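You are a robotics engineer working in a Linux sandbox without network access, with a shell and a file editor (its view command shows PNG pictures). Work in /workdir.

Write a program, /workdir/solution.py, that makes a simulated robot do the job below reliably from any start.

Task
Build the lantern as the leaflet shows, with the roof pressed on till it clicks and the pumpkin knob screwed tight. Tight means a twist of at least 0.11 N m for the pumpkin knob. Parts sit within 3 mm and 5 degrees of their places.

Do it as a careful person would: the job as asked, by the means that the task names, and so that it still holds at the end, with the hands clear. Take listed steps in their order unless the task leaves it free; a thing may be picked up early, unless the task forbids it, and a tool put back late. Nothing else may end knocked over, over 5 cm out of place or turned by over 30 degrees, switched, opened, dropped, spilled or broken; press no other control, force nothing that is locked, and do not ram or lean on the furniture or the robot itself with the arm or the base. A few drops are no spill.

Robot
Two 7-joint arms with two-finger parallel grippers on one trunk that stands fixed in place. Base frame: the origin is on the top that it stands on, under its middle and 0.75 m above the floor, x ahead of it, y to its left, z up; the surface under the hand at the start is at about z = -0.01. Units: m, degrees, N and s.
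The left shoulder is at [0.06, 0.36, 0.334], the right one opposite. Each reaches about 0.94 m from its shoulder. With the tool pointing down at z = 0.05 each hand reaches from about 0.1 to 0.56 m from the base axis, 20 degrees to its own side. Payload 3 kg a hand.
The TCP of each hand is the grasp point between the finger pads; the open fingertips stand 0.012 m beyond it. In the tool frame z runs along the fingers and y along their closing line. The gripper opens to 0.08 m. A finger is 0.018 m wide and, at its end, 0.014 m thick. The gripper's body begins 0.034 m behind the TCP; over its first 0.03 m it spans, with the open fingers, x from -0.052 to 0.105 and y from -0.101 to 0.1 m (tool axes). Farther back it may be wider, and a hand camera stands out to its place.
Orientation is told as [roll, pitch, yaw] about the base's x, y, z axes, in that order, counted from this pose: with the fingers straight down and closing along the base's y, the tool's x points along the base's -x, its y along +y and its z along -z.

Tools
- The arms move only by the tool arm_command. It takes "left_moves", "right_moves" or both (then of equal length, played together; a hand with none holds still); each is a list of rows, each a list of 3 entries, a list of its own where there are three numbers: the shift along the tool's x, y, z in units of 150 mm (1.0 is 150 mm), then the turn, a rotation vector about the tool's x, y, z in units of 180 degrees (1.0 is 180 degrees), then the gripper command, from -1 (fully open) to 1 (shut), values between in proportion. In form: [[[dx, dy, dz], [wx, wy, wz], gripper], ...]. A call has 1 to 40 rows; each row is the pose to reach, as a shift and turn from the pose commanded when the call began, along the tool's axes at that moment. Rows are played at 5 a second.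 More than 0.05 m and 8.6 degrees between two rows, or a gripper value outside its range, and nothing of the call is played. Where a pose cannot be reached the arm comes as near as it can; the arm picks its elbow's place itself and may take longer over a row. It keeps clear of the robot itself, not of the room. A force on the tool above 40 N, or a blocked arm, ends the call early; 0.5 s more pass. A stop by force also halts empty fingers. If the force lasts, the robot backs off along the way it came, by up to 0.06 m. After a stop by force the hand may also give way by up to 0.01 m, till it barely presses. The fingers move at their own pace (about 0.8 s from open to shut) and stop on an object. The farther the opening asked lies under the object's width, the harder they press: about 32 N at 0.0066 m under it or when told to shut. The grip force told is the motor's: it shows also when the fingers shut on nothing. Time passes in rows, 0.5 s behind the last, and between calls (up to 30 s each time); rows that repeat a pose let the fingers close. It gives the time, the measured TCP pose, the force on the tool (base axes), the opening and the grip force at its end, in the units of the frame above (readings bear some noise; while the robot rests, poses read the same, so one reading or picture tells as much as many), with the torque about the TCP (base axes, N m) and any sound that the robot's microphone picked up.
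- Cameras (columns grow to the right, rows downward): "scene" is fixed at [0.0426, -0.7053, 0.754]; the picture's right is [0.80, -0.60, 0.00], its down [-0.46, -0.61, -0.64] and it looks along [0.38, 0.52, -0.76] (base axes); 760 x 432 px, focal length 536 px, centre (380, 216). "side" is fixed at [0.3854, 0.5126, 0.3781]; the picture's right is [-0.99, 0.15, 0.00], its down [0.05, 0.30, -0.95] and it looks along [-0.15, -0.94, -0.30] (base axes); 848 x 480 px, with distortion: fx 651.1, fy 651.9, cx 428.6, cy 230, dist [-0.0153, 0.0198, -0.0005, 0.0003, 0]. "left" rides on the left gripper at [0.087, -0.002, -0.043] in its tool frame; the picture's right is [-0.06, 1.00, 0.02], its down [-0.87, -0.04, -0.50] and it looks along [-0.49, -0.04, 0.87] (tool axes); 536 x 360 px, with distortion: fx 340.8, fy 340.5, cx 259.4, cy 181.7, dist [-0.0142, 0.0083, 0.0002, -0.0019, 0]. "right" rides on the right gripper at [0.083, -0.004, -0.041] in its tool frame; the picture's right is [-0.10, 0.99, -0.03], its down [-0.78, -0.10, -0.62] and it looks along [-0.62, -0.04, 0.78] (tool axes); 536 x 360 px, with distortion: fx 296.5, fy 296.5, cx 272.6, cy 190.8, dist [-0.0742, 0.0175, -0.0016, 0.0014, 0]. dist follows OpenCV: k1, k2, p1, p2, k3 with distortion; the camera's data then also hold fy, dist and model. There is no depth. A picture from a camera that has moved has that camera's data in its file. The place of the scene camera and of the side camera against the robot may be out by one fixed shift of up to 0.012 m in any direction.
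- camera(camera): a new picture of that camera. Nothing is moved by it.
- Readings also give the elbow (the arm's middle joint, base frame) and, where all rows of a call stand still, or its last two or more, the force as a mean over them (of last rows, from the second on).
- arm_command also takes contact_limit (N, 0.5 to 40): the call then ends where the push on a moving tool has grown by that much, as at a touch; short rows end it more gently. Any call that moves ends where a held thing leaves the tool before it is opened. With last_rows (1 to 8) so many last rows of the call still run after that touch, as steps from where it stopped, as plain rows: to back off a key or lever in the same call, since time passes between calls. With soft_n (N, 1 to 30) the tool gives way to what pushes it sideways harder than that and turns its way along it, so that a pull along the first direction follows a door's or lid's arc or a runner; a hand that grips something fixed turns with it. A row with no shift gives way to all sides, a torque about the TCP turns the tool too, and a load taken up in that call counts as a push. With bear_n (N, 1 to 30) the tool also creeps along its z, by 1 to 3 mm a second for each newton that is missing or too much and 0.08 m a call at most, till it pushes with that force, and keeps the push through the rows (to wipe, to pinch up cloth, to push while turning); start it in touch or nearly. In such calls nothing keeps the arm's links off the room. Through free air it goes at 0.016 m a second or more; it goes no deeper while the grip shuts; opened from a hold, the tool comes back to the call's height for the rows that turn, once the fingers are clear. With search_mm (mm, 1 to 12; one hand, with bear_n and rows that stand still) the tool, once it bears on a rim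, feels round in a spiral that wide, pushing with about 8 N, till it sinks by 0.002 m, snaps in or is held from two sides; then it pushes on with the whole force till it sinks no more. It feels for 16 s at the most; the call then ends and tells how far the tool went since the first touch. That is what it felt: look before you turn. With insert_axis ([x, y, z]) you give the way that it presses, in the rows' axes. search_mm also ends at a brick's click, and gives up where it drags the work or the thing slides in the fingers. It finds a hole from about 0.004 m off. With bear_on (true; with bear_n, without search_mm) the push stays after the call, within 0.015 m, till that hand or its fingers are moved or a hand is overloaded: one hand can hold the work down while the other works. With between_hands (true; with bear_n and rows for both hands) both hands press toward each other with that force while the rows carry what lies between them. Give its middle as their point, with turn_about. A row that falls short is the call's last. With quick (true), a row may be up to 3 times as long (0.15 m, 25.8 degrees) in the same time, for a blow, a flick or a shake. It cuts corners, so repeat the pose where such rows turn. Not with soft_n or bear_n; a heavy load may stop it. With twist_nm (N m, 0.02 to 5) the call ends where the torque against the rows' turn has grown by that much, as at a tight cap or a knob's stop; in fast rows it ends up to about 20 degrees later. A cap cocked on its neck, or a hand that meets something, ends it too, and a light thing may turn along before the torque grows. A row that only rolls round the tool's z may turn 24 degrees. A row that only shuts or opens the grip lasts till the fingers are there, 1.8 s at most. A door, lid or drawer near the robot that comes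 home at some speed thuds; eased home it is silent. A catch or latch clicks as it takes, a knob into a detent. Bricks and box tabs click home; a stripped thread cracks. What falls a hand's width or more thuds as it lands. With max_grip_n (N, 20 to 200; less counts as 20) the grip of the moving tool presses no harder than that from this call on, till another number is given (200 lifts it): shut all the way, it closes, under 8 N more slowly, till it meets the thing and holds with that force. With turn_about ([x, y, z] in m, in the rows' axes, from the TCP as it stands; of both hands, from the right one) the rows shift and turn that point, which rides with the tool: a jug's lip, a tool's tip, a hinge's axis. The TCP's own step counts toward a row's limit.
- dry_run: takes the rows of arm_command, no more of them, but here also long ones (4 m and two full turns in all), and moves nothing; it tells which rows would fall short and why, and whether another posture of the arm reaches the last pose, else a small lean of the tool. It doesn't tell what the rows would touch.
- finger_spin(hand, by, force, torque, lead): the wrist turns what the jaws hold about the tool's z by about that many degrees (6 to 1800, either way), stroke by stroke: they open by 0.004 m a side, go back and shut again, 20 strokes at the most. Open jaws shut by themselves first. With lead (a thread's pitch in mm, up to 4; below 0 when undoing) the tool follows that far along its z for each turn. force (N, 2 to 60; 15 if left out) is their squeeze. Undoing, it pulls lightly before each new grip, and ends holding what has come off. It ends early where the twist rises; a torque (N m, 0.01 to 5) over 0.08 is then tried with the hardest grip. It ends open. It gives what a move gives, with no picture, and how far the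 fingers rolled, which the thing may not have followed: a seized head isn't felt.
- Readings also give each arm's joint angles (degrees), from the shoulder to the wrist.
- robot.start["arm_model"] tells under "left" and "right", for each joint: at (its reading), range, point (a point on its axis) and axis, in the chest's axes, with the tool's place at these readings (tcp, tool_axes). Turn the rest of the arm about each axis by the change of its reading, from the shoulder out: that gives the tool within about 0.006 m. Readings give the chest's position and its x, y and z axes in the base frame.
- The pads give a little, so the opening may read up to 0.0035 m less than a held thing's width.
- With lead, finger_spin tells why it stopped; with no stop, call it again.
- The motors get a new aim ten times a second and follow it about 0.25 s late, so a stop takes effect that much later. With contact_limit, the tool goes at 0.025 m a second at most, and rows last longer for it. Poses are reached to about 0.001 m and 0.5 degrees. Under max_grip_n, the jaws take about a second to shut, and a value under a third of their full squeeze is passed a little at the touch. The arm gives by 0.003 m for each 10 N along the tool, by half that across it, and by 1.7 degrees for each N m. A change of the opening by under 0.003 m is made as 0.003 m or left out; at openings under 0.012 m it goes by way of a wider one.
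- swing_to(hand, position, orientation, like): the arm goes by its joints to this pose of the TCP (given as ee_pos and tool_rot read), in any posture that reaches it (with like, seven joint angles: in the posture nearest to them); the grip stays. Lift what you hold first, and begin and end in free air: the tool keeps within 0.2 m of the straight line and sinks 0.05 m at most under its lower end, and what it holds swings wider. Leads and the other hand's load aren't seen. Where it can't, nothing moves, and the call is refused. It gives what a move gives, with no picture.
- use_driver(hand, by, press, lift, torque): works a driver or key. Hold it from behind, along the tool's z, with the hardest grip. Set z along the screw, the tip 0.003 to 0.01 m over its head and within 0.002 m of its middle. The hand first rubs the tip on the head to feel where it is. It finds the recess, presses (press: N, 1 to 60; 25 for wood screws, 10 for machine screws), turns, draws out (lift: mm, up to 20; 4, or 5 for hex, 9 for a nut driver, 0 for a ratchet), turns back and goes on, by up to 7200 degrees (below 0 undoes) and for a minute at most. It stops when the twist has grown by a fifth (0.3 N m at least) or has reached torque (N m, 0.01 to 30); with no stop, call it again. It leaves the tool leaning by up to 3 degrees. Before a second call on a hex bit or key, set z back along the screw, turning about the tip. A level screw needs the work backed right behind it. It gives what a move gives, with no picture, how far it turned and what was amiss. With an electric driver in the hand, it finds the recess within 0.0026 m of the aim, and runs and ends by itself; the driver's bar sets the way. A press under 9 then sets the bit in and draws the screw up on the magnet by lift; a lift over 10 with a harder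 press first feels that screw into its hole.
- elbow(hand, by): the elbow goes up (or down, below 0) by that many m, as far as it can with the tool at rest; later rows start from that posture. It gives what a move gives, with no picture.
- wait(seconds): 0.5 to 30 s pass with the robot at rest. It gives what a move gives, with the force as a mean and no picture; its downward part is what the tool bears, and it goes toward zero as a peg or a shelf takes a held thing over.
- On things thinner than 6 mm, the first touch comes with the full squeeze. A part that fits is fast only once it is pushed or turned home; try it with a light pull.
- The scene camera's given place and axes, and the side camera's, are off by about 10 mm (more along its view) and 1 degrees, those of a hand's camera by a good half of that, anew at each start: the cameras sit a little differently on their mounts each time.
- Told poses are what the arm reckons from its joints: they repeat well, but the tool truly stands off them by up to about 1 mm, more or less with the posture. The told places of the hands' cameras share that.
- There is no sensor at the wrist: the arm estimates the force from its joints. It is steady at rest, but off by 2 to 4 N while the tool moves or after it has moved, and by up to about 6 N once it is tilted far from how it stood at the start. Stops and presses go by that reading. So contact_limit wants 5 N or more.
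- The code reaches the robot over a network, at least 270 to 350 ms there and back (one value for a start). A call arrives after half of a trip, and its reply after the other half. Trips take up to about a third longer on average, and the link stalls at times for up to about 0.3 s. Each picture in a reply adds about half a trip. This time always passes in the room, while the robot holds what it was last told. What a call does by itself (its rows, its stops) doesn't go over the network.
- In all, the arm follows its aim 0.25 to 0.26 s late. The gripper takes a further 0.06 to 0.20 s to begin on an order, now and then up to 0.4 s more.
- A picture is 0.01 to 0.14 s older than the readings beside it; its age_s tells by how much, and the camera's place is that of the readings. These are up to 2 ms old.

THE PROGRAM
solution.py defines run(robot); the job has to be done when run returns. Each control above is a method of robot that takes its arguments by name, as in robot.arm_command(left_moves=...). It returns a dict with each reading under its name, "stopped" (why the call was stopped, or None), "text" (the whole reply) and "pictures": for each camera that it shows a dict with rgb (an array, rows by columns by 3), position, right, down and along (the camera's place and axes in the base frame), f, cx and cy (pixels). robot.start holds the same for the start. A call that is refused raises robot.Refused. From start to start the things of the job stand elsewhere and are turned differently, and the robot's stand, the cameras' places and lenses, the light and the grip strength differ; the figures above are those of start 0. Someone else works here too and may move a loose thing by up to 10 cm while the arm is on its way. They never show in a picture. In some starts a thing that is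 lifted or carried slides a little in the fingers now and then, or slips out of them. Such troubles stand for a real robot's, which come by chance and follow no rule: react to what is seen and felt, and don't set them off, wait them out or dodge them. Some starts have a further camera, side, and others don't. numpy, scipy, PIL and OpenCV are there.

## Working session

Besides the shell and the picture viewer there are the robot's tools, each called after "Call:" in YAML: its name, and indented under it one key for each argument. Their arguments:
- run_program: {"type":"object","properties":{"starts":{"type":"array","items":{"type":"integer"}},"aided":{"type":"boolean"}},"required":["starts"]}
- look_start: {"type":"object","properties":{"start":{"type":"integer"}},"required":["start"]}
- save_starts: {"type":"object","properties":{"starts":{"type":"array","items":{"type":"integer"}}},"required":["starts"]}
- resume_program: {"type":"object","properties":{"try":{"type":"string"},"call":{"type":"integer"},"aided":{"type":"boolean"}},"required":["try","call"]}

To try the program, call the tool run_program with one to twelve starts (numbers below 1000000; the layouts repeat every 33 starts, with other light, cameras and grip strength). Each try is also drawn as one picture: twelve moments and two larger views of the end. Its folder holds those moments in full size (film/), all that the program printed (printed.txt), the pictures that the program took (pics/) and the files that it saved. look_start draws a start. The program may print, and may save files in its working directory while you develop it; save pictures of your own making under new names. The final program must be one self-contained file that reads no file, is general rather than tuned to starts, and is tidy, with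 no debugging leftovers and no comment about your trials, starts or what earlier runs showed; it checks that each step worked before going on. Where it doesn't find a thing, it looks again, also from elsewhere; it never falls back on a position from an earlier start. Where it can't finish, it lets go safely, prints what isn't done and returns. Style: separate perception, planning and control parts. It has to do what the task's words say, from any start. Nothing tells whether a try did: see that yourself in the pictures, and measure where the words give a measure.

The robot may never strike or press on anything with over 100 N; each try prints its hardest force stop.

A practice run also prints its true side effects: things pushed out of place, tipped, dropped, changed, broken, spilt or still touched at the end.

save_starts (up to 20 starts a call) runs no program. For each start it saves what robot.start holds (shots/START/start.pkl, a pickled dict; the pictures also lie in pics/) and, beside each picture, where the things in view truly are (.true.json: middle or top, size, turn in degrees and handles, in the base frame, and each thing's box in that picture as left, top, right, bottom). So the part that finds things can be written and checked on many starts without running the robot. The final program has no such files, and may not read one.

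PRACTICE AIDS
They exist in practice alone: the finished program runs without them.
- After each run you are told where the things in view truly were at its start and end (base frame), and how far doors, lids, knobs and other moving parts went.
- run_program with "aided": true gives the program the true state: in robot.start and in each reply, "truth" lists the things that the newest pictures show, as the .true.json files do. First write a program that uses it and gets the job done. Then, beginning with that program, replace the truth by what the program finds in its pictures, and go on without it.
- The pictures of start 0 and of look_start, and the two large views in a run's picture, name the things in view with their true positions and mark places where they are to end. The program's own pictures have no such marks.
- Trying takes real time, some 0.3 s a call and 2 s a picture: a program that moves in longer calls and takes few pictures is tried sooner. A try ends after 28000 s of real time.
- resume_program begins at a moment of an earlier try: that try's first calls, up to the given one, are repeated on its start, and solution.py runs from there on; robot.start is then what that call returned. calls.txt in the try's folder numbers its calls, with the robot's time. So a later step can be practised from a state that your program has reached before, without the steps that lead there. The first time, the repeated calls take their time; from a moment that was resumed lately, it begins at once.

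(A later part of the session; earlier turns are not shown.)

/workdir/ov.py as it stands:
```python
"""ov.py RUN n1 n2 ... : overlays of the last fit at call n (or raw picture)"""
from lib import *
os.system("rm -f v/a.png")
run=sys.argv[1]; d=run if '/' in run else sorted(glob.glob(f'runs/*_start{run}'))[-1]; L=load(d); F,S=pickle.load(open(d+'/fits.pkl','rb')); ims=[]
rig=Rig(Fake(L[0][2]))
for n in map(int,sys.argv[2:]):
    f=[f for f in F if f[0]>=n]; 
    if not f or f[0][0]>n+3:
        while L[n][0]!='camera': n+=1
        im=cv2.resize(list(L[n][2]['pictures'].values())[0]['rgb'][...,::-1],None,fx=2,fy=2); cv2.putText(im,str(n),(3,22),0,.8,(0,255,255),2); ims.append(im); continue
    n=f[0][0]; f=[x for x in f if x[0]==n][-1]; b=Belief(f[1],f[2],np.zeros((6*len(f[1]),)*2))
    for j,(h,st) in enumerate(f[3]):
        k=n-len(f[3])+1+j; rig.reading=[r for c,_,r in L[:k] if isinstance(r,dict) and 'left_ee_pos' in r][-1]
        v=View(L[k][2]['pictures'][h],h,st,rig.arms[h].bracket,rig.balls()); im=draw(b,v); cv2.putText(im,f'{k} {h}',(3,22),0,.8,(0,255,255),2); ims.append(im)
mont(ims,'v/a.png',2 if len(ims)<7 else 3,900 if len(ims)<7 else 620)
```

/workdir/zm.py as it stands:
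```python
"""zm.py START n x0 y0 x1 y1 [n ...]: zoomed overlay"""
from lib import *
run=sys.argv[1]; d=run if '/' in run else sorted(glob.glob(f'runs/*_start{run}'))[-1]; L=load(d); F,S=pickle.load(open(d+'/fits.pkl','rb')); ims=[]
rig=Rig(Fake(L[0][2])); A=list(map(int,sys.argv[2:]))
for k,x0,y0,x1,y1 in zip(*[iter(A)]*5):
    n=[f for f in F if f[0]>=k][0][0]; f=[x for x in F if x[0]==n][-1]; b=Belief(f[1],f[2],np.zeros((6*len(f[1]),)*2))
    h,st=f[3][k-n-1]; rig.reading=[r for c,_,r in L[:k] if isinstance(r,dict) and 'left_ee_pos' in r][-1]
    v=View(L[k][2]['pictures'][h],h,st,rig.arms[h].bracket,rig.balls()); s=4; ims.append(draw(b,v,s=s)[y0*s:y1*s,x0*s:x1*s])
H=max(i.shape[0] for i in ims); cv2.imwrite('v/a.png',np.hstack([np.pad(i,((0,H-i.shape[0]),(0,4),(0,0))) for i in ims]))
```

```bash
cd /workdir && ./sh 0 | awk '/STEP roof/{f=1} f' | head -60 | cut -c1-210; python3 ov.py 0 399 416
```

```text
STEP roof at 385 cpu 64
  PLAN roof [('left',6.1,[-56,82,-45,-43,29,122,67]),('left',2.7,[-56,82,-45,-43,29,122,67])]
  #386 go left 656.2 [0.2451,-0.2377,0.1301] [0.1,0.2,-94.8] q [ 70  29   3 110  -2  41 -20]  F [0.4,2.0,-2.4] -0.06 g 0.0521 0.1 
  #387 swing_to left 658.9 [0.1863,-0.0248,0.2291] [13.5,36.0,-63.0] q [ 71   7   4 125  -7  86  10] dq 0 F [0.6,-0.9,-0.9] -0.13 g 0.0521 0.1 
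  #388 swing_to left 661.0 [0.141,0.1878,0.3827] [73.9,36.0,-5.8] q [ 69 -15   8 139 -11 132  41] dq 2 F [1.0,-2.9,-2.1] -0.26 g 0.0521 0.1 
  #389 swing_to left 663.7 [0.1653,0.0381,0.659] [70.8,19.4,-95.7] q [ 66 -45  25 128 -54  88 -26] dq 39 F [0.5,1.7,0.0] -0.27 g 0.0521 0.0 
  #390 swing_to left 666.8 [0.4908,0.3601,0.5391] [0.1,-4.9,0.1] q [  0 -25   0 115   0  85   0] dq 0 F [0.3,-0.2,-0.7] 0.07 g 0.0521 0.0 
  #391 swing_to right 670.0 [0.4459,-0.1747,0.5311] [1.7,4.7,53.2] q [ 22 -19   4 109   0  95 -28] dq 2 F [1.2,-1.1,-0.9] -0.09 g 0.08 0.1 
  #392 swing_to right 671.8 [0.4907,-0.3607,0.5391] [0.1,-4.8,0.1] q [  0 -25   0 115   0  85   0] dq 0 F [0.9,-1.8,0.3] 0.07 g 0.08 0.0 
  #393 swing_to left 673.7 [0.4472,0.0099,0.5177] [10.9,-0.2,-51.4] q [ 19  -8  25 101  -7  85  -7] dq 4 F [1.4,0.3,0.0] -0.09 g 0.0521 0.0 
  #394 swing_to left 675.6 [0.4235,-0.0556,0.1933] [-15.9,7.3,-93.9] q [ 22  22  28 112  -4  66 -42] dq 2 F [1.1,0.0,-0.6] 0.19 g 0.0521 0.0 
  #395 swing_to left 678.2 [0.257,-0.4192,0.1167] [0.1,-20.0,-145.1] q [ 48  70  46  56 -27  59 -65] dq 1 F [2.7,1.1,-0.9] 0.14 g 0.0521 0.0 
  #397 camera left cpu 72
  update *roof=157/242
  #398 dry_run left {}
  #399 go left 683.7 [0.2418,-0.4295,0.0654] [0.1,-20.0,-145.0] q [ 53  77  44  50 -27  57 -66]  F [-0.2,0.6,-0.1] 0.16 g 0.0521 0.0 
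  #401 camera left cpu 72
  update *roof=116/315
  update *roof=126/317
  #402 swing_to left 687.7 [0.3473,-0.4185,0.2438] [21.2,-3.8,-172.2] q [ 44  56  42  63 -31  51 -91] dq 1 F [0.8,-0.8,-0.7] -0.06 g 0.0521 0.0 
  #403 swing_to left 689.4 [0.2567,-0.3814,0.3187] [16.2,21.0,149.6] q [  44   34   38   89  -34   40 -118] dq 1 F [0.1,-0.2,-1.8] -0.11 g 0.0521 0.0 
  #405 camera left cpu 72
  #406 swing_to left 693.5 [0.2727,-0.349,0.4022] [26.3,4.4,-162.4] q [ 57  20  20  91 -16  45 -80] dq 1 F [-0.4,1.6,-2.2] -0.11 g 0.0521 0.1 
  #407 swing_to left 697.7 [0.1832,-0.2479,0.3798] [-26.2,12.4,-7.0] q [ 63   2  12 116  29  45  53] dq 11 F [1.8,-0.8,-2.8] -0.01 g 0.0521 0.1 
  #409 camera left cpu 73
  find roof [0.9  0.37 0.17 0.12]
Setback: the roof was not where it had been
STEP roof at 409 cpu 73
  PLAN roof [('left',6.1,[-56,82,-44,-43,29,122,67]),('left',2.7,[-56,82,-44,-43,29,122,67])]
  #410 go left 708.4 [0.1832,-0.248,0.3796] [-26.1,12.4,-7.1] q [ 63   2  12 116  29  45  53]  F [1.9,-0.6,-2.8] 0.0 g 0.0521 0.0 
  #411 swing_to left 711.0 [0.4059,-0.1686,0.1738] [0.4,18.3,-70.7] q [ 43  36  18  90 -15  75  -4] dq 0 F [-0.1,-0.8,-0.4] 0.0 g 0.0521 0.1 
  #412 swing_to left 713.5 [0.2579,-0.4183,0.1179] [0.0,-20.0,-144.9] q [ 49  70  45  57 -26  59 -66] dq 2 F [0.7,-0.4,-1.4] 0.07 g 0.0521 0.1 
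  #414 camera left cpu 80
  update *roof=157/245
  #415 dry_run left {}
  #416 go left 719.0 [0.2429,-0.4293,0.0657] [0.0,-20.0,-145.0] q [ 53  77  43  50 -26  57 -67]  F [0.4,1.5,-1.4] 0.19 g 0.0521 0.1 
  #418 camera left cpu 80
  update *roof=118/317
  update *roof=124/317
  #419 swing_to left 723.0 [0.4312,-0.3811,0.1501] [16.5,-7.7,-165.3] q [ 45  63  29  58 -17  50 -98] dq 0 F [0.6,1.3,-2.0] 0.1 g 0.0521 0.1 
  #420 swing_to left 725.5 [0.2742,-0.3925,0.3183] [16.5,20.7,129.4] q [  62   32   14   85    1   39 -162] dq 3 F [0.8,0.9,0.0] -0.03 g 0.0521 0.1 
  #422 camera left cpu 81
  #423 swing_to left 733.2 [0.2609,-0.2986,0.2883] [-26.4,12.7,-27.2] q [54 24 16 98 27 54 28] dq 1 F [-0.7,0.8,-0.4] -0.04 g 0.0521 0.1 
  #425 camera left cpu 81
  find roof [0.92 0.4  0.19 0.17]
Setback: the roof was not where it had been
STEP roof at 425 cpu 81
  PLAN roof [('left',6.1,[-56,82,-44,-43,29,122,67]),('left',2.7,[-56,82,-44,-43,29,122,67])]
  #426 go left 744.6 [0.2607,-0.2987,0.2882] [-26.4,12.7,-27.2] q [54 24 16 98 27 54 28]  F [-0.7,0.6,-0.4] -0.05 g 0.0521 0.1 
  #427 swing_to left 747.2 [0.2537,-0.4005,0.1344] [-25.8,-17.5,-92.8] q [ 50  60  32  66   4  54 -32] dq 0 F [1.3,-0.3,-2.1] 0.11 g 0.0521 0.1 
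  #428 swing_to left 749.0 [0.2578,-0.4187,0.1174] [0.2,-20.1,-145.2] q [ 49  70  45  57 -26  59 -66] dq 2 F [0.6,1.2,-2.4] 0.21 g 0.0521 0.2 
  #430 camera left cpu 90
  update *roof=150/241
  #431 dry_run left {}
  #432 go left 754.5 [0.2426,-0.4299,0.0659] [0.1,-20.1,-145.0] q [ 53  77  43  50 -26  57 -67]  F [1.2,0.4,-1.0] 0.14 g 0.0521 0.0 
  #434 camera left cpu 90
  update *roof=115/318
  update *roof=131/318
  #435 swing_to left 758.9 [0.2336,-0.4026,0.1217] [14.2,-24.8,171.2] q [  47   66   42   62  -11   59 -112] dq 0 F [0.5,-0.5,-1.6] -0.05 g 0.0521 0.1 
  #436 swing_to left 760.7 [0.3443,-0.4381,0.2845] [32.5,11.6,166.5] q [  59   45   15   72    1   32 -131] dq 2 F [0.6,2.2,-1.4] -0.07 g 0.0521 0.1 
```

View /workdir/v/a.png

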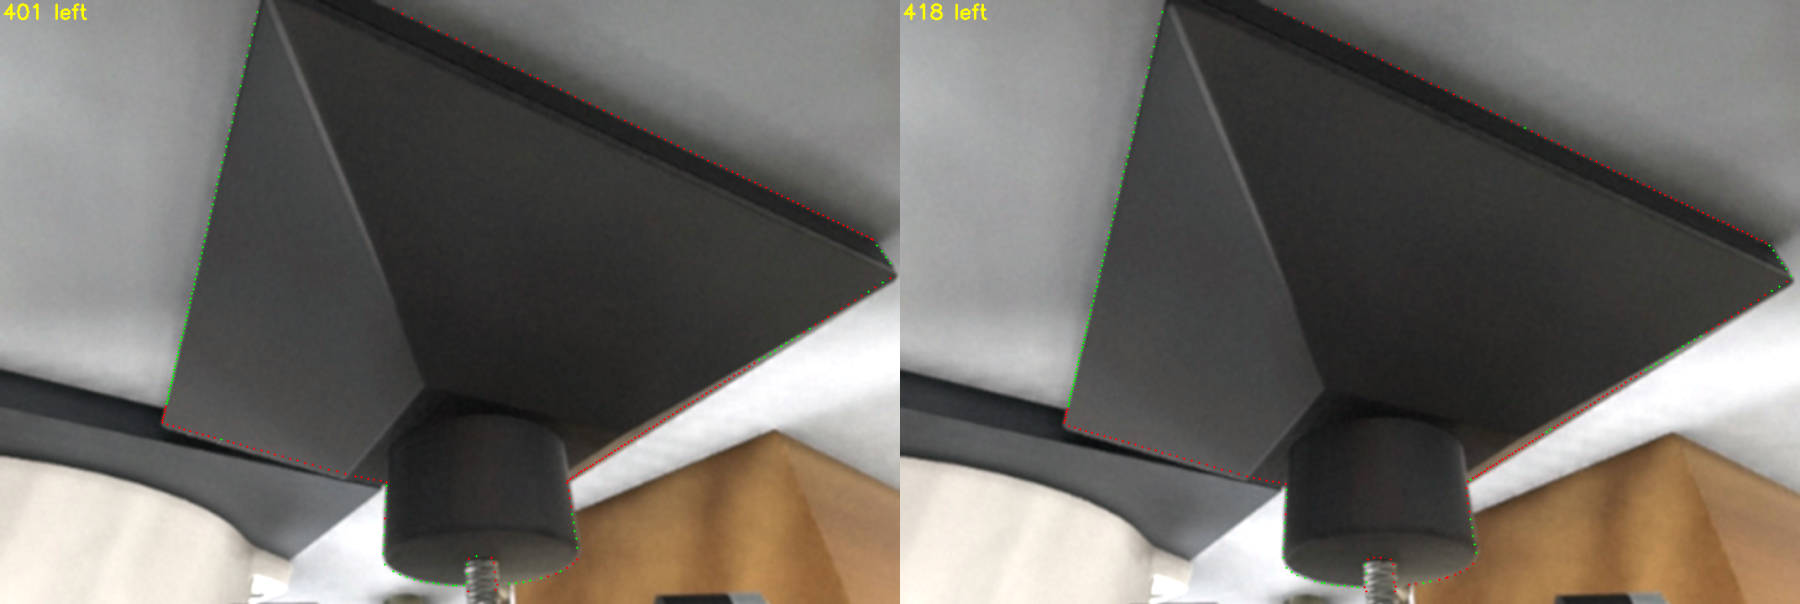

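```bash
cd /workdir && for s in 0 3 4 6 9 12; do echo == $s; ./sh $s | grep -B14 -E "^Setback.*(not where|not seated)" | grep -E "update|find|Setback|seated|camera" | cut -c1-200 | head -$( [ $s = 4 ] && echo 22 || echo 9); done
```

```text
== 0
  #180 camera left cpu 41
  #181 camera right cpu 41
  update frame=390/412+95/124 holder=56/69+19/20 purple=28/30+8/11 green=27/29+12/16 orange=0/0+24/27 roof=0/0+14/14 knob=0/0+28/33 candle=57/68+38/38 *yellow=21/80+17/18
  update frame=386/412+95/124 holder=57/69+19/20 purple=28/30+8/11 green=27/29+12/16 orange=0/0+24/27 roof=0/0+14/14 knob=0/0+29/33 candle=59/68+38/38 *yellow=23/77+17/18
  #185 camera left cpu 42
  #189 camera left cpu 42
  find frame [0.85 0.85 0.85 0.85]
Setback: the yellow pane was not where it had been
  #397 camera left cpu 72
== 3
  #116 camera left cpu 22
  update holder=108/114 *yellow=9/24 purple=70/76 green=48/62 orange=20/21
  update holder=108/114 *yellow=9/24 purple=69/77 green=48/63 orange=19/21
  #121 camera left cpu 23
  #126 camera left cpu 23
  find holder [0.81 0.8  0.8  0.8 ]
Setback: the yellow pane was not where it had been
== 4
  #167 camera right cpu 26
  update *frame=182/242+279/309 holder=0/0+40/42 purple=0/0+14/16 green=0/0+33/37 orange=0/0+15/17 roof=69/81+0/0 knob=16/20+0/0 candle=49/66+48/51 *yellow=52/56+85/97
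  #170 camera left cpu 27
  #171 camera right cpu 27
  update *frame=198/248+276/304 holder=0/0+42/42 purple=0/0+15/16 green=0/0+32/37 orange=0/0+14/17 roof=71/82+0/0 knob=17/21+0/0 candle=56/69+47/51 *yellow=50/51+78/88
  #176 camera left cpu 27
  #177 camera right cpu 27
  update frame=268/324+242/267 holder=0/0+42/45 purple=0/0+3/15 green=0/0+28/37 orange=0/0+15/17 roof=73/76+0/0 knob=16/22+0/0 candle=54/72+40/51 *yellow=14/29+21/21
  seated yellow pane [[0.02,-0.01,2.73],[-0.05,0.02,2.89],[-0.01,0.01,2.81],[-0.01,0.01,2.81]]
Setback: the yellow pane is not seated
  #183 camera left cpu 29
  update frame=258/293 roof=58/65 knob=13/17 candle=49/65 *yellow=6/21
  update frame=255/295 roof=59/66 knob=14/17 candle=48/65 *yellow=7/21
  #187 camera left cpu 30
  #192 camera left cpu 30
  find frame [0.69 0.69 0.69 0.68]
Setback: the yellow pane was not where it had been
  #196 camera left cpu 34
  update roof=58/66 knob=14/17 candle=48/65 *yellow=5/21 frame=259/298
  update roof=57/65 knob=14/17 candle=49/65 *yellow=8/21 frame=257/298
  #199 camera left cpu 35
  #202 camera left cpu 35
== 6
  #392 camera right cpu 68
  update *knob=0/57
  update *knob=0/57
  #397 camera right cpu 69
  #400 camera right cpu 69
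  find knob [0.76 0.   0.  ]
Setback: the knob was not where it had been
  update frame=0/56+4/60 roof=10/221+12/94 knob=50/58+7/7
  update frame=1/52+7/62 roof=15/220+12/96 knob=49/56+6/8
== 9
  #336 camera left cpu 45
  update *frame=33/75 *roof=198/259
  update *frame=19/77 *roof=197/260
  #343 camera right cpu 46
  #346 camera right cpu 47
  find frame [0.73 0.72 0.72 0.72]
Setback: the frame was not where it had been
  update frame=0/60+7/68 roof=13/215+11/86 knob=37/60+16/16
  update frame=2/59+7/66 roof=8/211+12/84 knob=42/60+14/16
== 12
  #72 camera left cpu 16
  update frame=81/126 holder=35/35 roof=18/21 *candle=0/95 knob=31/36
  update frame=81/126 holder=35/35 roof=18/21 *candle=0/95 knob=31/36
  #76 camera left cpu 16
  #80 camera left cpu 16
  find candle [0.86 0.35 0.26 0.19]
Setback: the candle was not where it had been
```

```bash
cd /workdir && python3 ov.py 4 177 183 && cp v/a.png v/b.png && python3 ov.py 0 181 && cp v/a.png v/c.png && python3 ov.py 3 116 && cp v/a.png v/d.png && python3 ov.py 9 336 && python3 - <<E
import cv2,numpy as np
b,c,d,a=[cv2.imread(f'v/{x}.png') for x in 'bcda']
h=b.shape[0]//2
ims=[b[:h,:900],b[:h,900:],b[h:2*h,:900],c[:h,:900],d[:h,:900],a[:h,:900]]
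cv2.imwrite('v/a.png',cv2.resize(np.vstack([np.hstack(ims[i:i+2]) for i in (0,2,4)]),None,fx=.85,fy=.85,interpolation=cv2.INTER_AREA))
E
```

```text
(no output)
```

View /workdir/v/a.png

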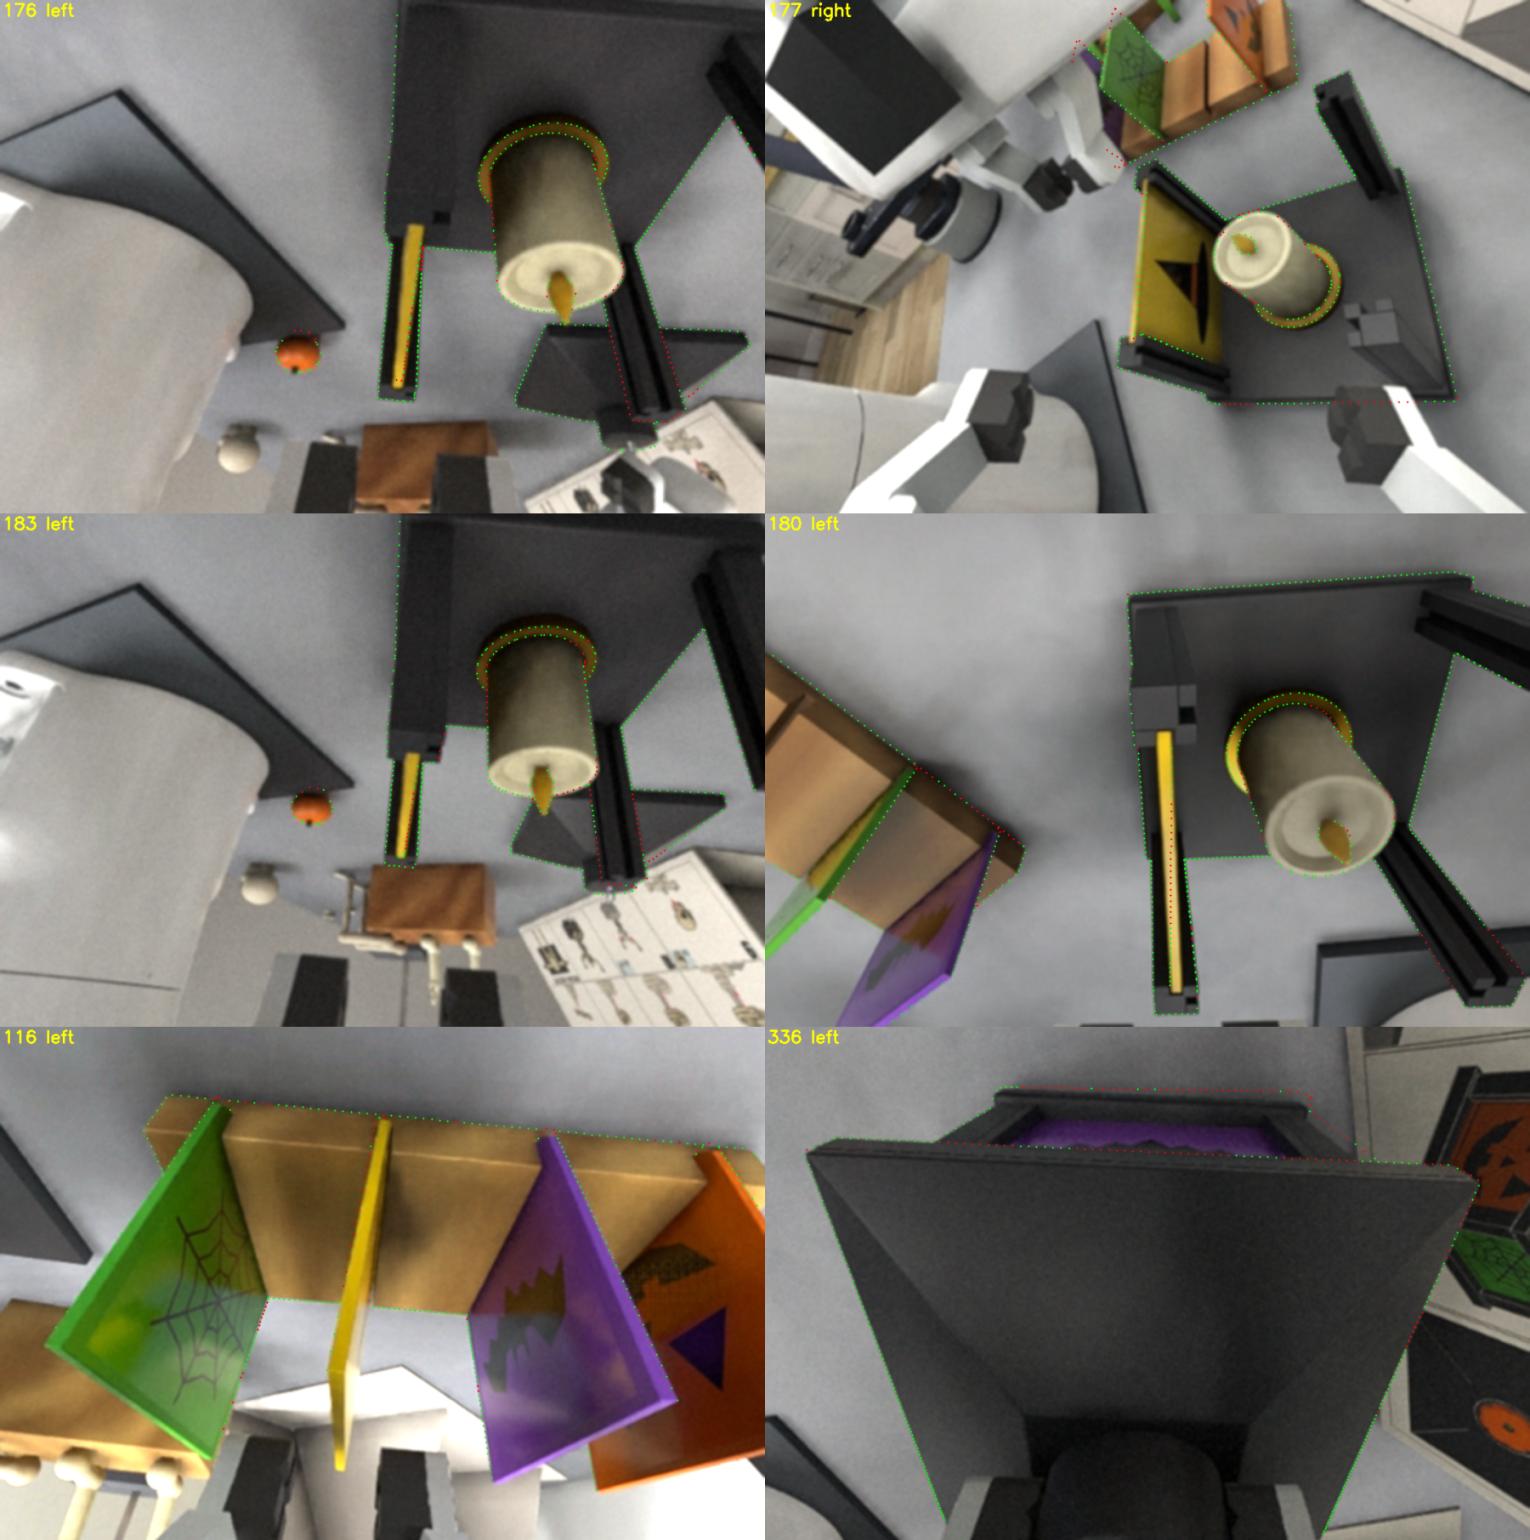

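```bash
cd /workdir && python3 zm.py 4 176 250 130 330 300 && cp v/a.png v/b.png && python3 zm.py 0 180 240 130 330 360 && cp v/a.png v/c.png && python3 zm.py 3 116 200 50 300 330 && python3 - <<E
import cv2,numpy as np
ims=[cv2.imread(f'v/{x}.png') for x in 'bca']
H=max(i.shape[0] for i in ims); cv2.imwrite('v/a.png',np.hstack([np.pad(i,((0,H-i.shape[0]),(0,4),(0,0))) for i in ims]))
E
```

```text
(no output)
```

View /workdir/v/a.png

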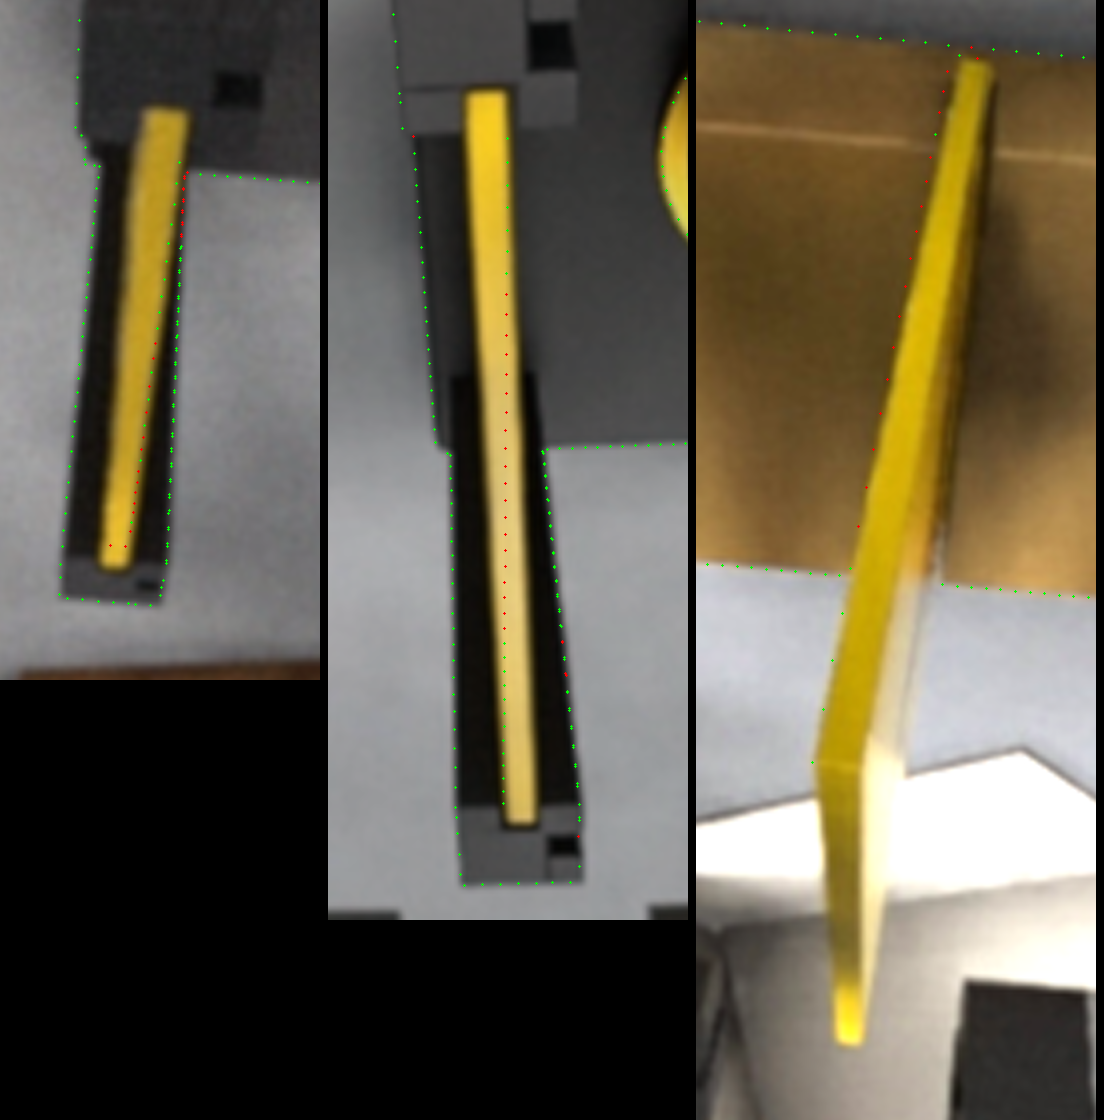

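```bash
cd /workdir && for s in 6 9; do echo == $s; ./sh $s | grep -B42 -E "^Setback.*knob is not seated" | grep -v camera | sed 's/ q \[[^]]*\]//' | cut -c1-190; done
```

```text
== 6
  update frame=38/51+29/60 holder=23/25+0/0 *roof=196/221+81/92 *knob=48/54+10/20
  misfit knob [[-0.15,0.24,-3.94],[-0.15,0.24,-3.93],[-0.15,0.24,-3.92],[-0.15,0.24,-3.95]]
  #451 go left 814.0 [0.3564,-0.3257,0.158] [-0.2,0.3,-114.7]  F [0.1,0.3,1.3] -0.09 g 0.0295 39.0 
  update frame=39/51+27/60 holder=21/24+0/0 *roof=188/223+79/90 *knob=49/55+8/17
  misfit knob [[0.11,0.05,0.18],[0.11,0.05,0.26],[0.11,0.05,0.18],[0.11,0.05,0.27]]
  #455 go left 818.9 [0.3561,-0.3253,0.1527] [-0.2,0.3,-114.7]  F [-1.4,2.5,5.1] -0.06 g 0.0295 38.5 
  update frame=39/53+28/60 holder=21/24+0/0 *roof=182/220+75/86 *knob=48/55+7/15
  depth knob [[0.24,-0.25,2.67],[0.25,-0.25,2.79],[0.24,-0.25,2.66],[0.25,-0.25,2.8]]
  #459 go left 824.3 [0.3559,-0.3251,0.1526] [-0.2,0.3,-174.6]  F [-1.1,2.0,4.9] -0.01 g 0.0295 39.4 
  #460 go left 826.2 [0.356,-0.325,0.1526] [-0.2,0.3,-174.7]  F [-0.3,0.1,2.2] 0.03 g 0.0425 0.0 
  #461 go left 830.4 [0.357,-0.3253,0.153] [-0.2,0.0,-54.3]  F [0.2,-1.2,2.0] -0.07 g 0.0425 0.1 
  #462 go left 832.5 [0.3567,-0.3256,0.153] [-0.2,0.0,-54.4]  F [0.2,-0.2,1.5] -0.06 g 0.0295 39.0 
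  #463 go left 836.8 [0.356,-0.3252,0.1526] [-0.1,0.0,-174.8]  F [-3.7,2.7,3.7] -0.02 g 0.0295 38.8 
  update frame=2/40+27/60 roof=151/187+74/86 knob=40/52+7/9
  update frame=3/42+26/59 roof=153/188+74/86 knob=42/55+7/9
  update frame=14/35+15/53 roof=78/193+55/87 knob=50/60+7/7
  update frame=2/45+4/48 roof=14/203+9/89 knob=49/57+9/9
  update frame=0/50+1/49 roof=8/210+10/92 knob=50/57+6/7
  update frame=1/51+0/60 roof=9/217+10/92 knob=48/55+7/8
  update frame=1/53+0/60 roof=11/220+9/94 knob=48/56+9/11
  update frame=0/56+4/60 roof=10/221+12/94 knob=50/58+7/7
  update frame=1/52+7/62 roof=15/220+12/96 knob=49/56+6/8
  update frame=4/41+12/63 roof=53/211+49/96 knob=48/60+7/7
  update frame=3/40+27/62 roof=175/213+84/98 knob=42/58+7/8
  update frame=3/40+27/62 roof=176/213+84/98 knob=41/59+7/8
  update frame=3/40+26/61 roof=174/213+84/98 knob=39/57+7/8
  update frame=0/0+25/60 roof=165/213+83/97 knob=46/56+7/8
  stroke [5.38] -90.3 -0.02
  #467 go left 843.4 [0.356,-0.3252,0.1526] [-0.1,0.0,-175.0]  F [0.3,0.0,1.8] -0.06 g 0.0425 0.0 
  #468 go left 845.8 [0.3563,-0.3251,0.2118] [-0.1,0.0,-174.5]  F [0.3,-1.5,0.8] -0.24 g 0.0425 0.0 
  update frame=0/0+28/62 holder=78/83+0/0 roof=128/167+86/99 *knob=42/50+23/30
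  seated knob [[-0.05,-0.09,-5.42],[-0.05,-0.09,-5.43],[-0.05,-0.09,-5.4],[-0.05,-0.09,-5.45]]
Setback: the knob is not seated
== 9
  update frame=40/40+45/54 roof=149/223+44/87 knob=43/57+13/14
  update frame=0/0+13/53 roof=21/216+17/87 knob=42/56+14/16
  update frame=2/43+4/64 roof=12/205+10/86 knob=38/59+14/15
  update frame=2/48+10/66 roof=11/204+10/88 knob=41/55+13/14
  update frame=1/56+4/68 roof=6/212+12/84 knob=36/55+14/14
  update frame=1/60+7/68 roof=11/212+11/85 knob=39/55+15/15
  update frame=3/59+6/66 roof=11/209+12/83 knob=39/55+12/13
  update frame=3/57+9/65 roof=8/205+10/84 knob=35/54+13/17
  update frame=4/57+9/65 roof=15/200+14/82 knob=40/53+13/15
  update frame=13/46+20/57 roof=47/190+31/79 knob=32/54+15/15
  update frame=43/43+38/53 roof=117/186+36/76 knob=36/54+16/16
  update frame=40/40+40/53 roof=116/185+41/77 knob=38/55+16/16
  update frame=8/39+14/51 roof=25/185+22/77 knob=42/55+15/15
  update frame=1/37+6/57 roof=14/181+14/82 knob=37/55+12/12
  update frame=3/43+9/62 roof=12/183+12/81 knob=34/52+11/13
  stroke [5.05] -0.1 -0.06
  #433 go right 757.3 [0.4079,-0.1894,0.1541] [0.0,0.2,14.7]  F [1.0,-2.4,-0.2] -0.02 g 0.0416 0.0 
  #434 go right 761.4 [0.4087,-0.1892,0.155] [0.1,0.0,135.1]  F [0.2,-2.3,0.6] -0.07 g 0.0416 0.0 
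  #435 go right 762.9 [0.4086,-0.1892,0.1548] [0.1,0.0,135.0]  F [0.2,-2.6,0.8] -0.05 g 0.0295 38.4 
  #436 go right 767.2 [0.4088,-0.1892,0.1545] [0.2,-0.1,14.6]  F [-0.6,-1.6,3.9] 0.06 g 0.0295 38.1 
  update frame=42/42+43/53 roof=157/224+47/87 knob=40/64+12/14
  update frame=36/41+48/54 roof=155/222+47/87 knob=41/63+13/14
  update frame=0/0+15/53 roof=22/213+19/86 knob=36/61+14/17
  update frame=1/42+5/65 roof=10/203+12/87 knob=38/61+14/16
  update frame=1/48+14/69 roof=15/204+10/90 knob=40/62+15/15
  update frame=0/54+5/68 roof=7/209+11/86 knob=39/62+14/16
  update frame=0/60+7/68 roof=13/215+11/86 knob=37/60+16/16
  update frame=2/59+7/66 roof=8/211+12/84 knob=42/60+14/16
  update frame=2/56+10/65 roof=9/205+11/85 knob=38/59+14/16
  update frame=5/56+14/64 roof=19/202+15/83 knob=38/62+16/16
  update frame=18/42+34/54 roof=57/187+37/79 knob=39/62+15/16
  update frame=42/42+43/53 roof=123/185+39/76 knob=40/63+17/17
  update frame=39/40+46/52 roof=123/185+43/77 knob=39/61+17/17
  stroke [4.73] -90.0 0.04
  #440 go right 773.4 [0.4087,-0.1892,0.1534] [0.2,-0.1,15.1]  F [0.7,-1.8,1.0] -0.06 g 0.0427 0.1 
  #441 go right 775.7 [0.4081,-0.1893,0.213] [0.2,-0.1,15.1]  F [-0.1,-2.4,0.5] -0.01 g 0.0427 0.1 
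  update holder=57/60+24/24 frame=29/29+44/53 roof=138/155+43/77 *knob=52/58+23/23
  seated knob [[-0.01,-0.02,-4.72],[-0.01,-0.02,-4.69],[-0.01,-0.02,-4.69],[-0.01,-0.02,-4.72]]
Setback: the knob is not seated
```

```bash
cd /workdir && ./sh 3 | awk '/STEP green/{f=1} f' | grep -v camera | head -42 | cut -c1-260; python3 ov.py 3 228 240 244 266
```

```text
STEP green pane at 222 cpu 36
  #223 go left 369.6 [0.2993,-0.1214,0.1324] [-0.1,10.0,167.6] q [  71   15   -7  134  -14   26 -115]  F [-0.9,0.9,-0.7] -0.18 g 0.0199 0.0 
  #224 swing_to right 372.6 [0.4906,-0.3602,0.5391] [-0.2,-4.8,-0.1] q [  0 -25   0 115   0  85   0] dq 0 F [0.8,-0.4,-0.4] -0.16 g 0.08 0.0 
  #225 swing_to left 375.8 [0.3746,-0.3612,0.1485] [0.2,-9.8,-86.0] q [ 67  51  -1  71   5  49 -23] dq 0 F [-0.3,1.0,1.5] -0.1 g 0.0199 0.0 
  update green=38/38 *orange=40/40 holder=96/104
  #228 dry_run left {}
  #229 go left 381.5 [0.3704,-0.3711,0.0942] [0.2,-9.8,-86.2] q [ 67  58   0  67   5  46 -23]  F [-0.8,0.2,2.2] -0.11 g 0.0199 0.0 
  update green=15/16 *orange=42/43 holder=107/113
  #232 go left 385.8 [0.3713,-0.3765,0.065] [0.2,-9.8,-86.2] q [ 67  62   0  63   5  46 -22]  F [-0.6,0.3,2.9] 0.13 g 0.0199 0.0 
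  #233 go left 387.2 [0.3758,-0.3763,0.0644] [0.2,-9.8,-86.2] q [ 66  63   0  62   5  46 -23]  F [-1.4,-0.7,1.8] 0.04 g 0.0199 0.0 
  #234 go left 388.7 [0.3758,-0.3764,0.0647] [-0.2,-10.0,-86.1] q [ 66  63   0  62   5  46 -23]  F [-0.7,-0.5,1.5] -0.07 g 0.0031 33.2 
  #235 go left 391.5 [0.4008,-0.3745,0.0647] [-0.2,-10.0,-86.1] q [ 64  65   0  57   5  48 -25]  F [-2.3,-0.5,1.4] 0.07 g 0.0031 32.8 
  #236 go left 392.9 [0.4006,-0.3746,0.0646] [-0.2,-10.0,-86.1] q [ 64  65   0  57   5  48 -25]  F [-2.4,-0.6,1.5] 0.07 g 0.016 0.1 
  #237 go left 395.1 [0.4,-0.3672,0.1242] [-0.2,-10.0,-86.1] q [ 64  57   1  64   4  50 -24]  F [-1.4,0.5,-0.8] -0.09 g 0.016 0.2 
  update green=23/24 *orange=44/45 holder=96/104
STEP green pane at 239 cpu 39
  PLAN green pane [('left',3.4,[-49,70,-41,-67,50,141,171]),None]
  #240 go left 400.2 [0.3999,-0.3672,0.124] [-0.2,-10.0,-86.1] q [ 64  57   1  64   4  50 -24]  F [-1.5,0.5,-0.8] -0.09 g 0.0199 0.1 
  #241 swing_to left 404.7 [0.2623,-0.3984,0.1442] [-0.2,20.1,93.2] q [  42   58   44   81  -48   39 -169] dq 0 F [0.4,-1.5,0.1] 0.08 g 0.0199 0.0 
  update *green=25/26 orange=26/27 holder=76/105
  #244 dry_run left {}
  #245 go left 409.8 [0.2573,-0.4117,0.1066] [-0.2,20.1,93.2] q [  45   63   42   76  -49   38 -169]  F [0.8,-1.1,3.5] -0.04 g 0.0199 0.1 {'left hand out of reach,approached as far as the arm can': "row 10 (row 10: the arm would meet the robot's body; short by
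  #246 go left 411.6 [0.2636,-0.3989,0.1437] [0.4,19.9,93.5] q [  42   58   44   80  -47   40 -169]  F [-0.6,-0.4,0.0] -0.08 g 0.0199 0.1 
Setback: the left hand was stopped on its way to the green pane
STEP green pane at 246 cpu 41
  PLAN green pane [('left',3.6,[-53,64,-30,-73,36,148,-5]),None]
  #247 go left 414.7 [0.2634,-0.3988,0.1435] [0.4,19.9,93.5] q [  42   58   44   80  -47   40 -169]  F [-0.6,-0.4,0.0] -0.08 g 0.0199 0.1 
  #248 go left 416.8 [0.262,-0.3749,0.2094] [0.4,19.9,93.6] q [  36   49   49   88  -44   42 -170]  F [0.4,-0.9,0.7] -0.05 g 0.0199 0.1 
  #249 swing_to left 419.1 [0.43,-0.3795,0.2606] [26.3,10.5,168.5] q [  31   54   48   72  -39   42 -115] dq 2 F [-1.3,-0.5,2.1] 0.03 g 0.0199 0.1 
  #250 swing_to left 423.0 [0.2627,-0.3856,0.1445] [-0.1,-20.2,-86.7] q [ 48  50  32  86 -33  33   5] dq 2 F [-0.3,0.0,2.6] 0.08 g 0.0199 0.0 
  update *green=45/46 orange=39/40 holder=100/116
  #253 dry_run left {}
  #254 go left 427.6 [0.2579,-0.3951,0.1162] [-0.1,-20.1,-86.3] q [ 51  54  30  83 -34  32   6]  F [-0.4,1.0,2.0] 0.05 g 0.0199 0.1 {'left hand out of reach,approached as far as the arm can': "row 8 (row 8: the arm would meet the robot's body; short by 0.008 m
  #255 go left 429.2 [0.2625,-0.3855,0.1437] [-0.1,-20.1,-86.3] q [ 48  50  32  86 -32  33   5]  F [0.2,-1.3,2.0] 0.02 g 0.0199 0.1 
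Setback: the left hand was stopped on its way to the green pane
STEP green pane at 255 cpu 43
  PLAN green pane [('right',5.6,[-51,12,56,-165,129,193,-39]),None]
  #256 go right 438.6 [0.4907,-0.3602,0.5389] [-0.1,-4.8,-0.1] q [  0 -25   0 115   0  85   0]  F [1.1,-0.5,-0.2] -0.16 g 0.0199 0.1 
  #257 go left 440.3 [0.2823,-0.3652,0.1719] [-0.1,-20.1,-86.3] q [ 44  45  34  91 -31  33   2]  F [0.1,-0.8,3.1] -0.07 g 0.0199 0.1 
  #258 swing_to left 443.0 [0.4519,0.0225,0.45] [4.8,0.5,-43.8] q [ 28  -8  14 110  -3  78  -2] dq 4 F [-1.5,-0.4,0.8] -0.21 g 0.0199 0.0 
  #259 swing_to left 445.7 [0.4913,0.3602,0.5395] [-0.2,-4.9,-0.1] q [  0 -25   0 115   0  85   0] dq 0 F [0.1,0.3,1.4] -0.16 g 0.0199 0.1 
  #260 swing_to right 448.2 [0.5467,-0.2833,0.3484] [17.5,-11.1,0.8] q [-46 -23  46 135  42  57 -25] dq 1 F [0.8,-2.1,-0.1] 0.09 g 0.0199 0.0 
```

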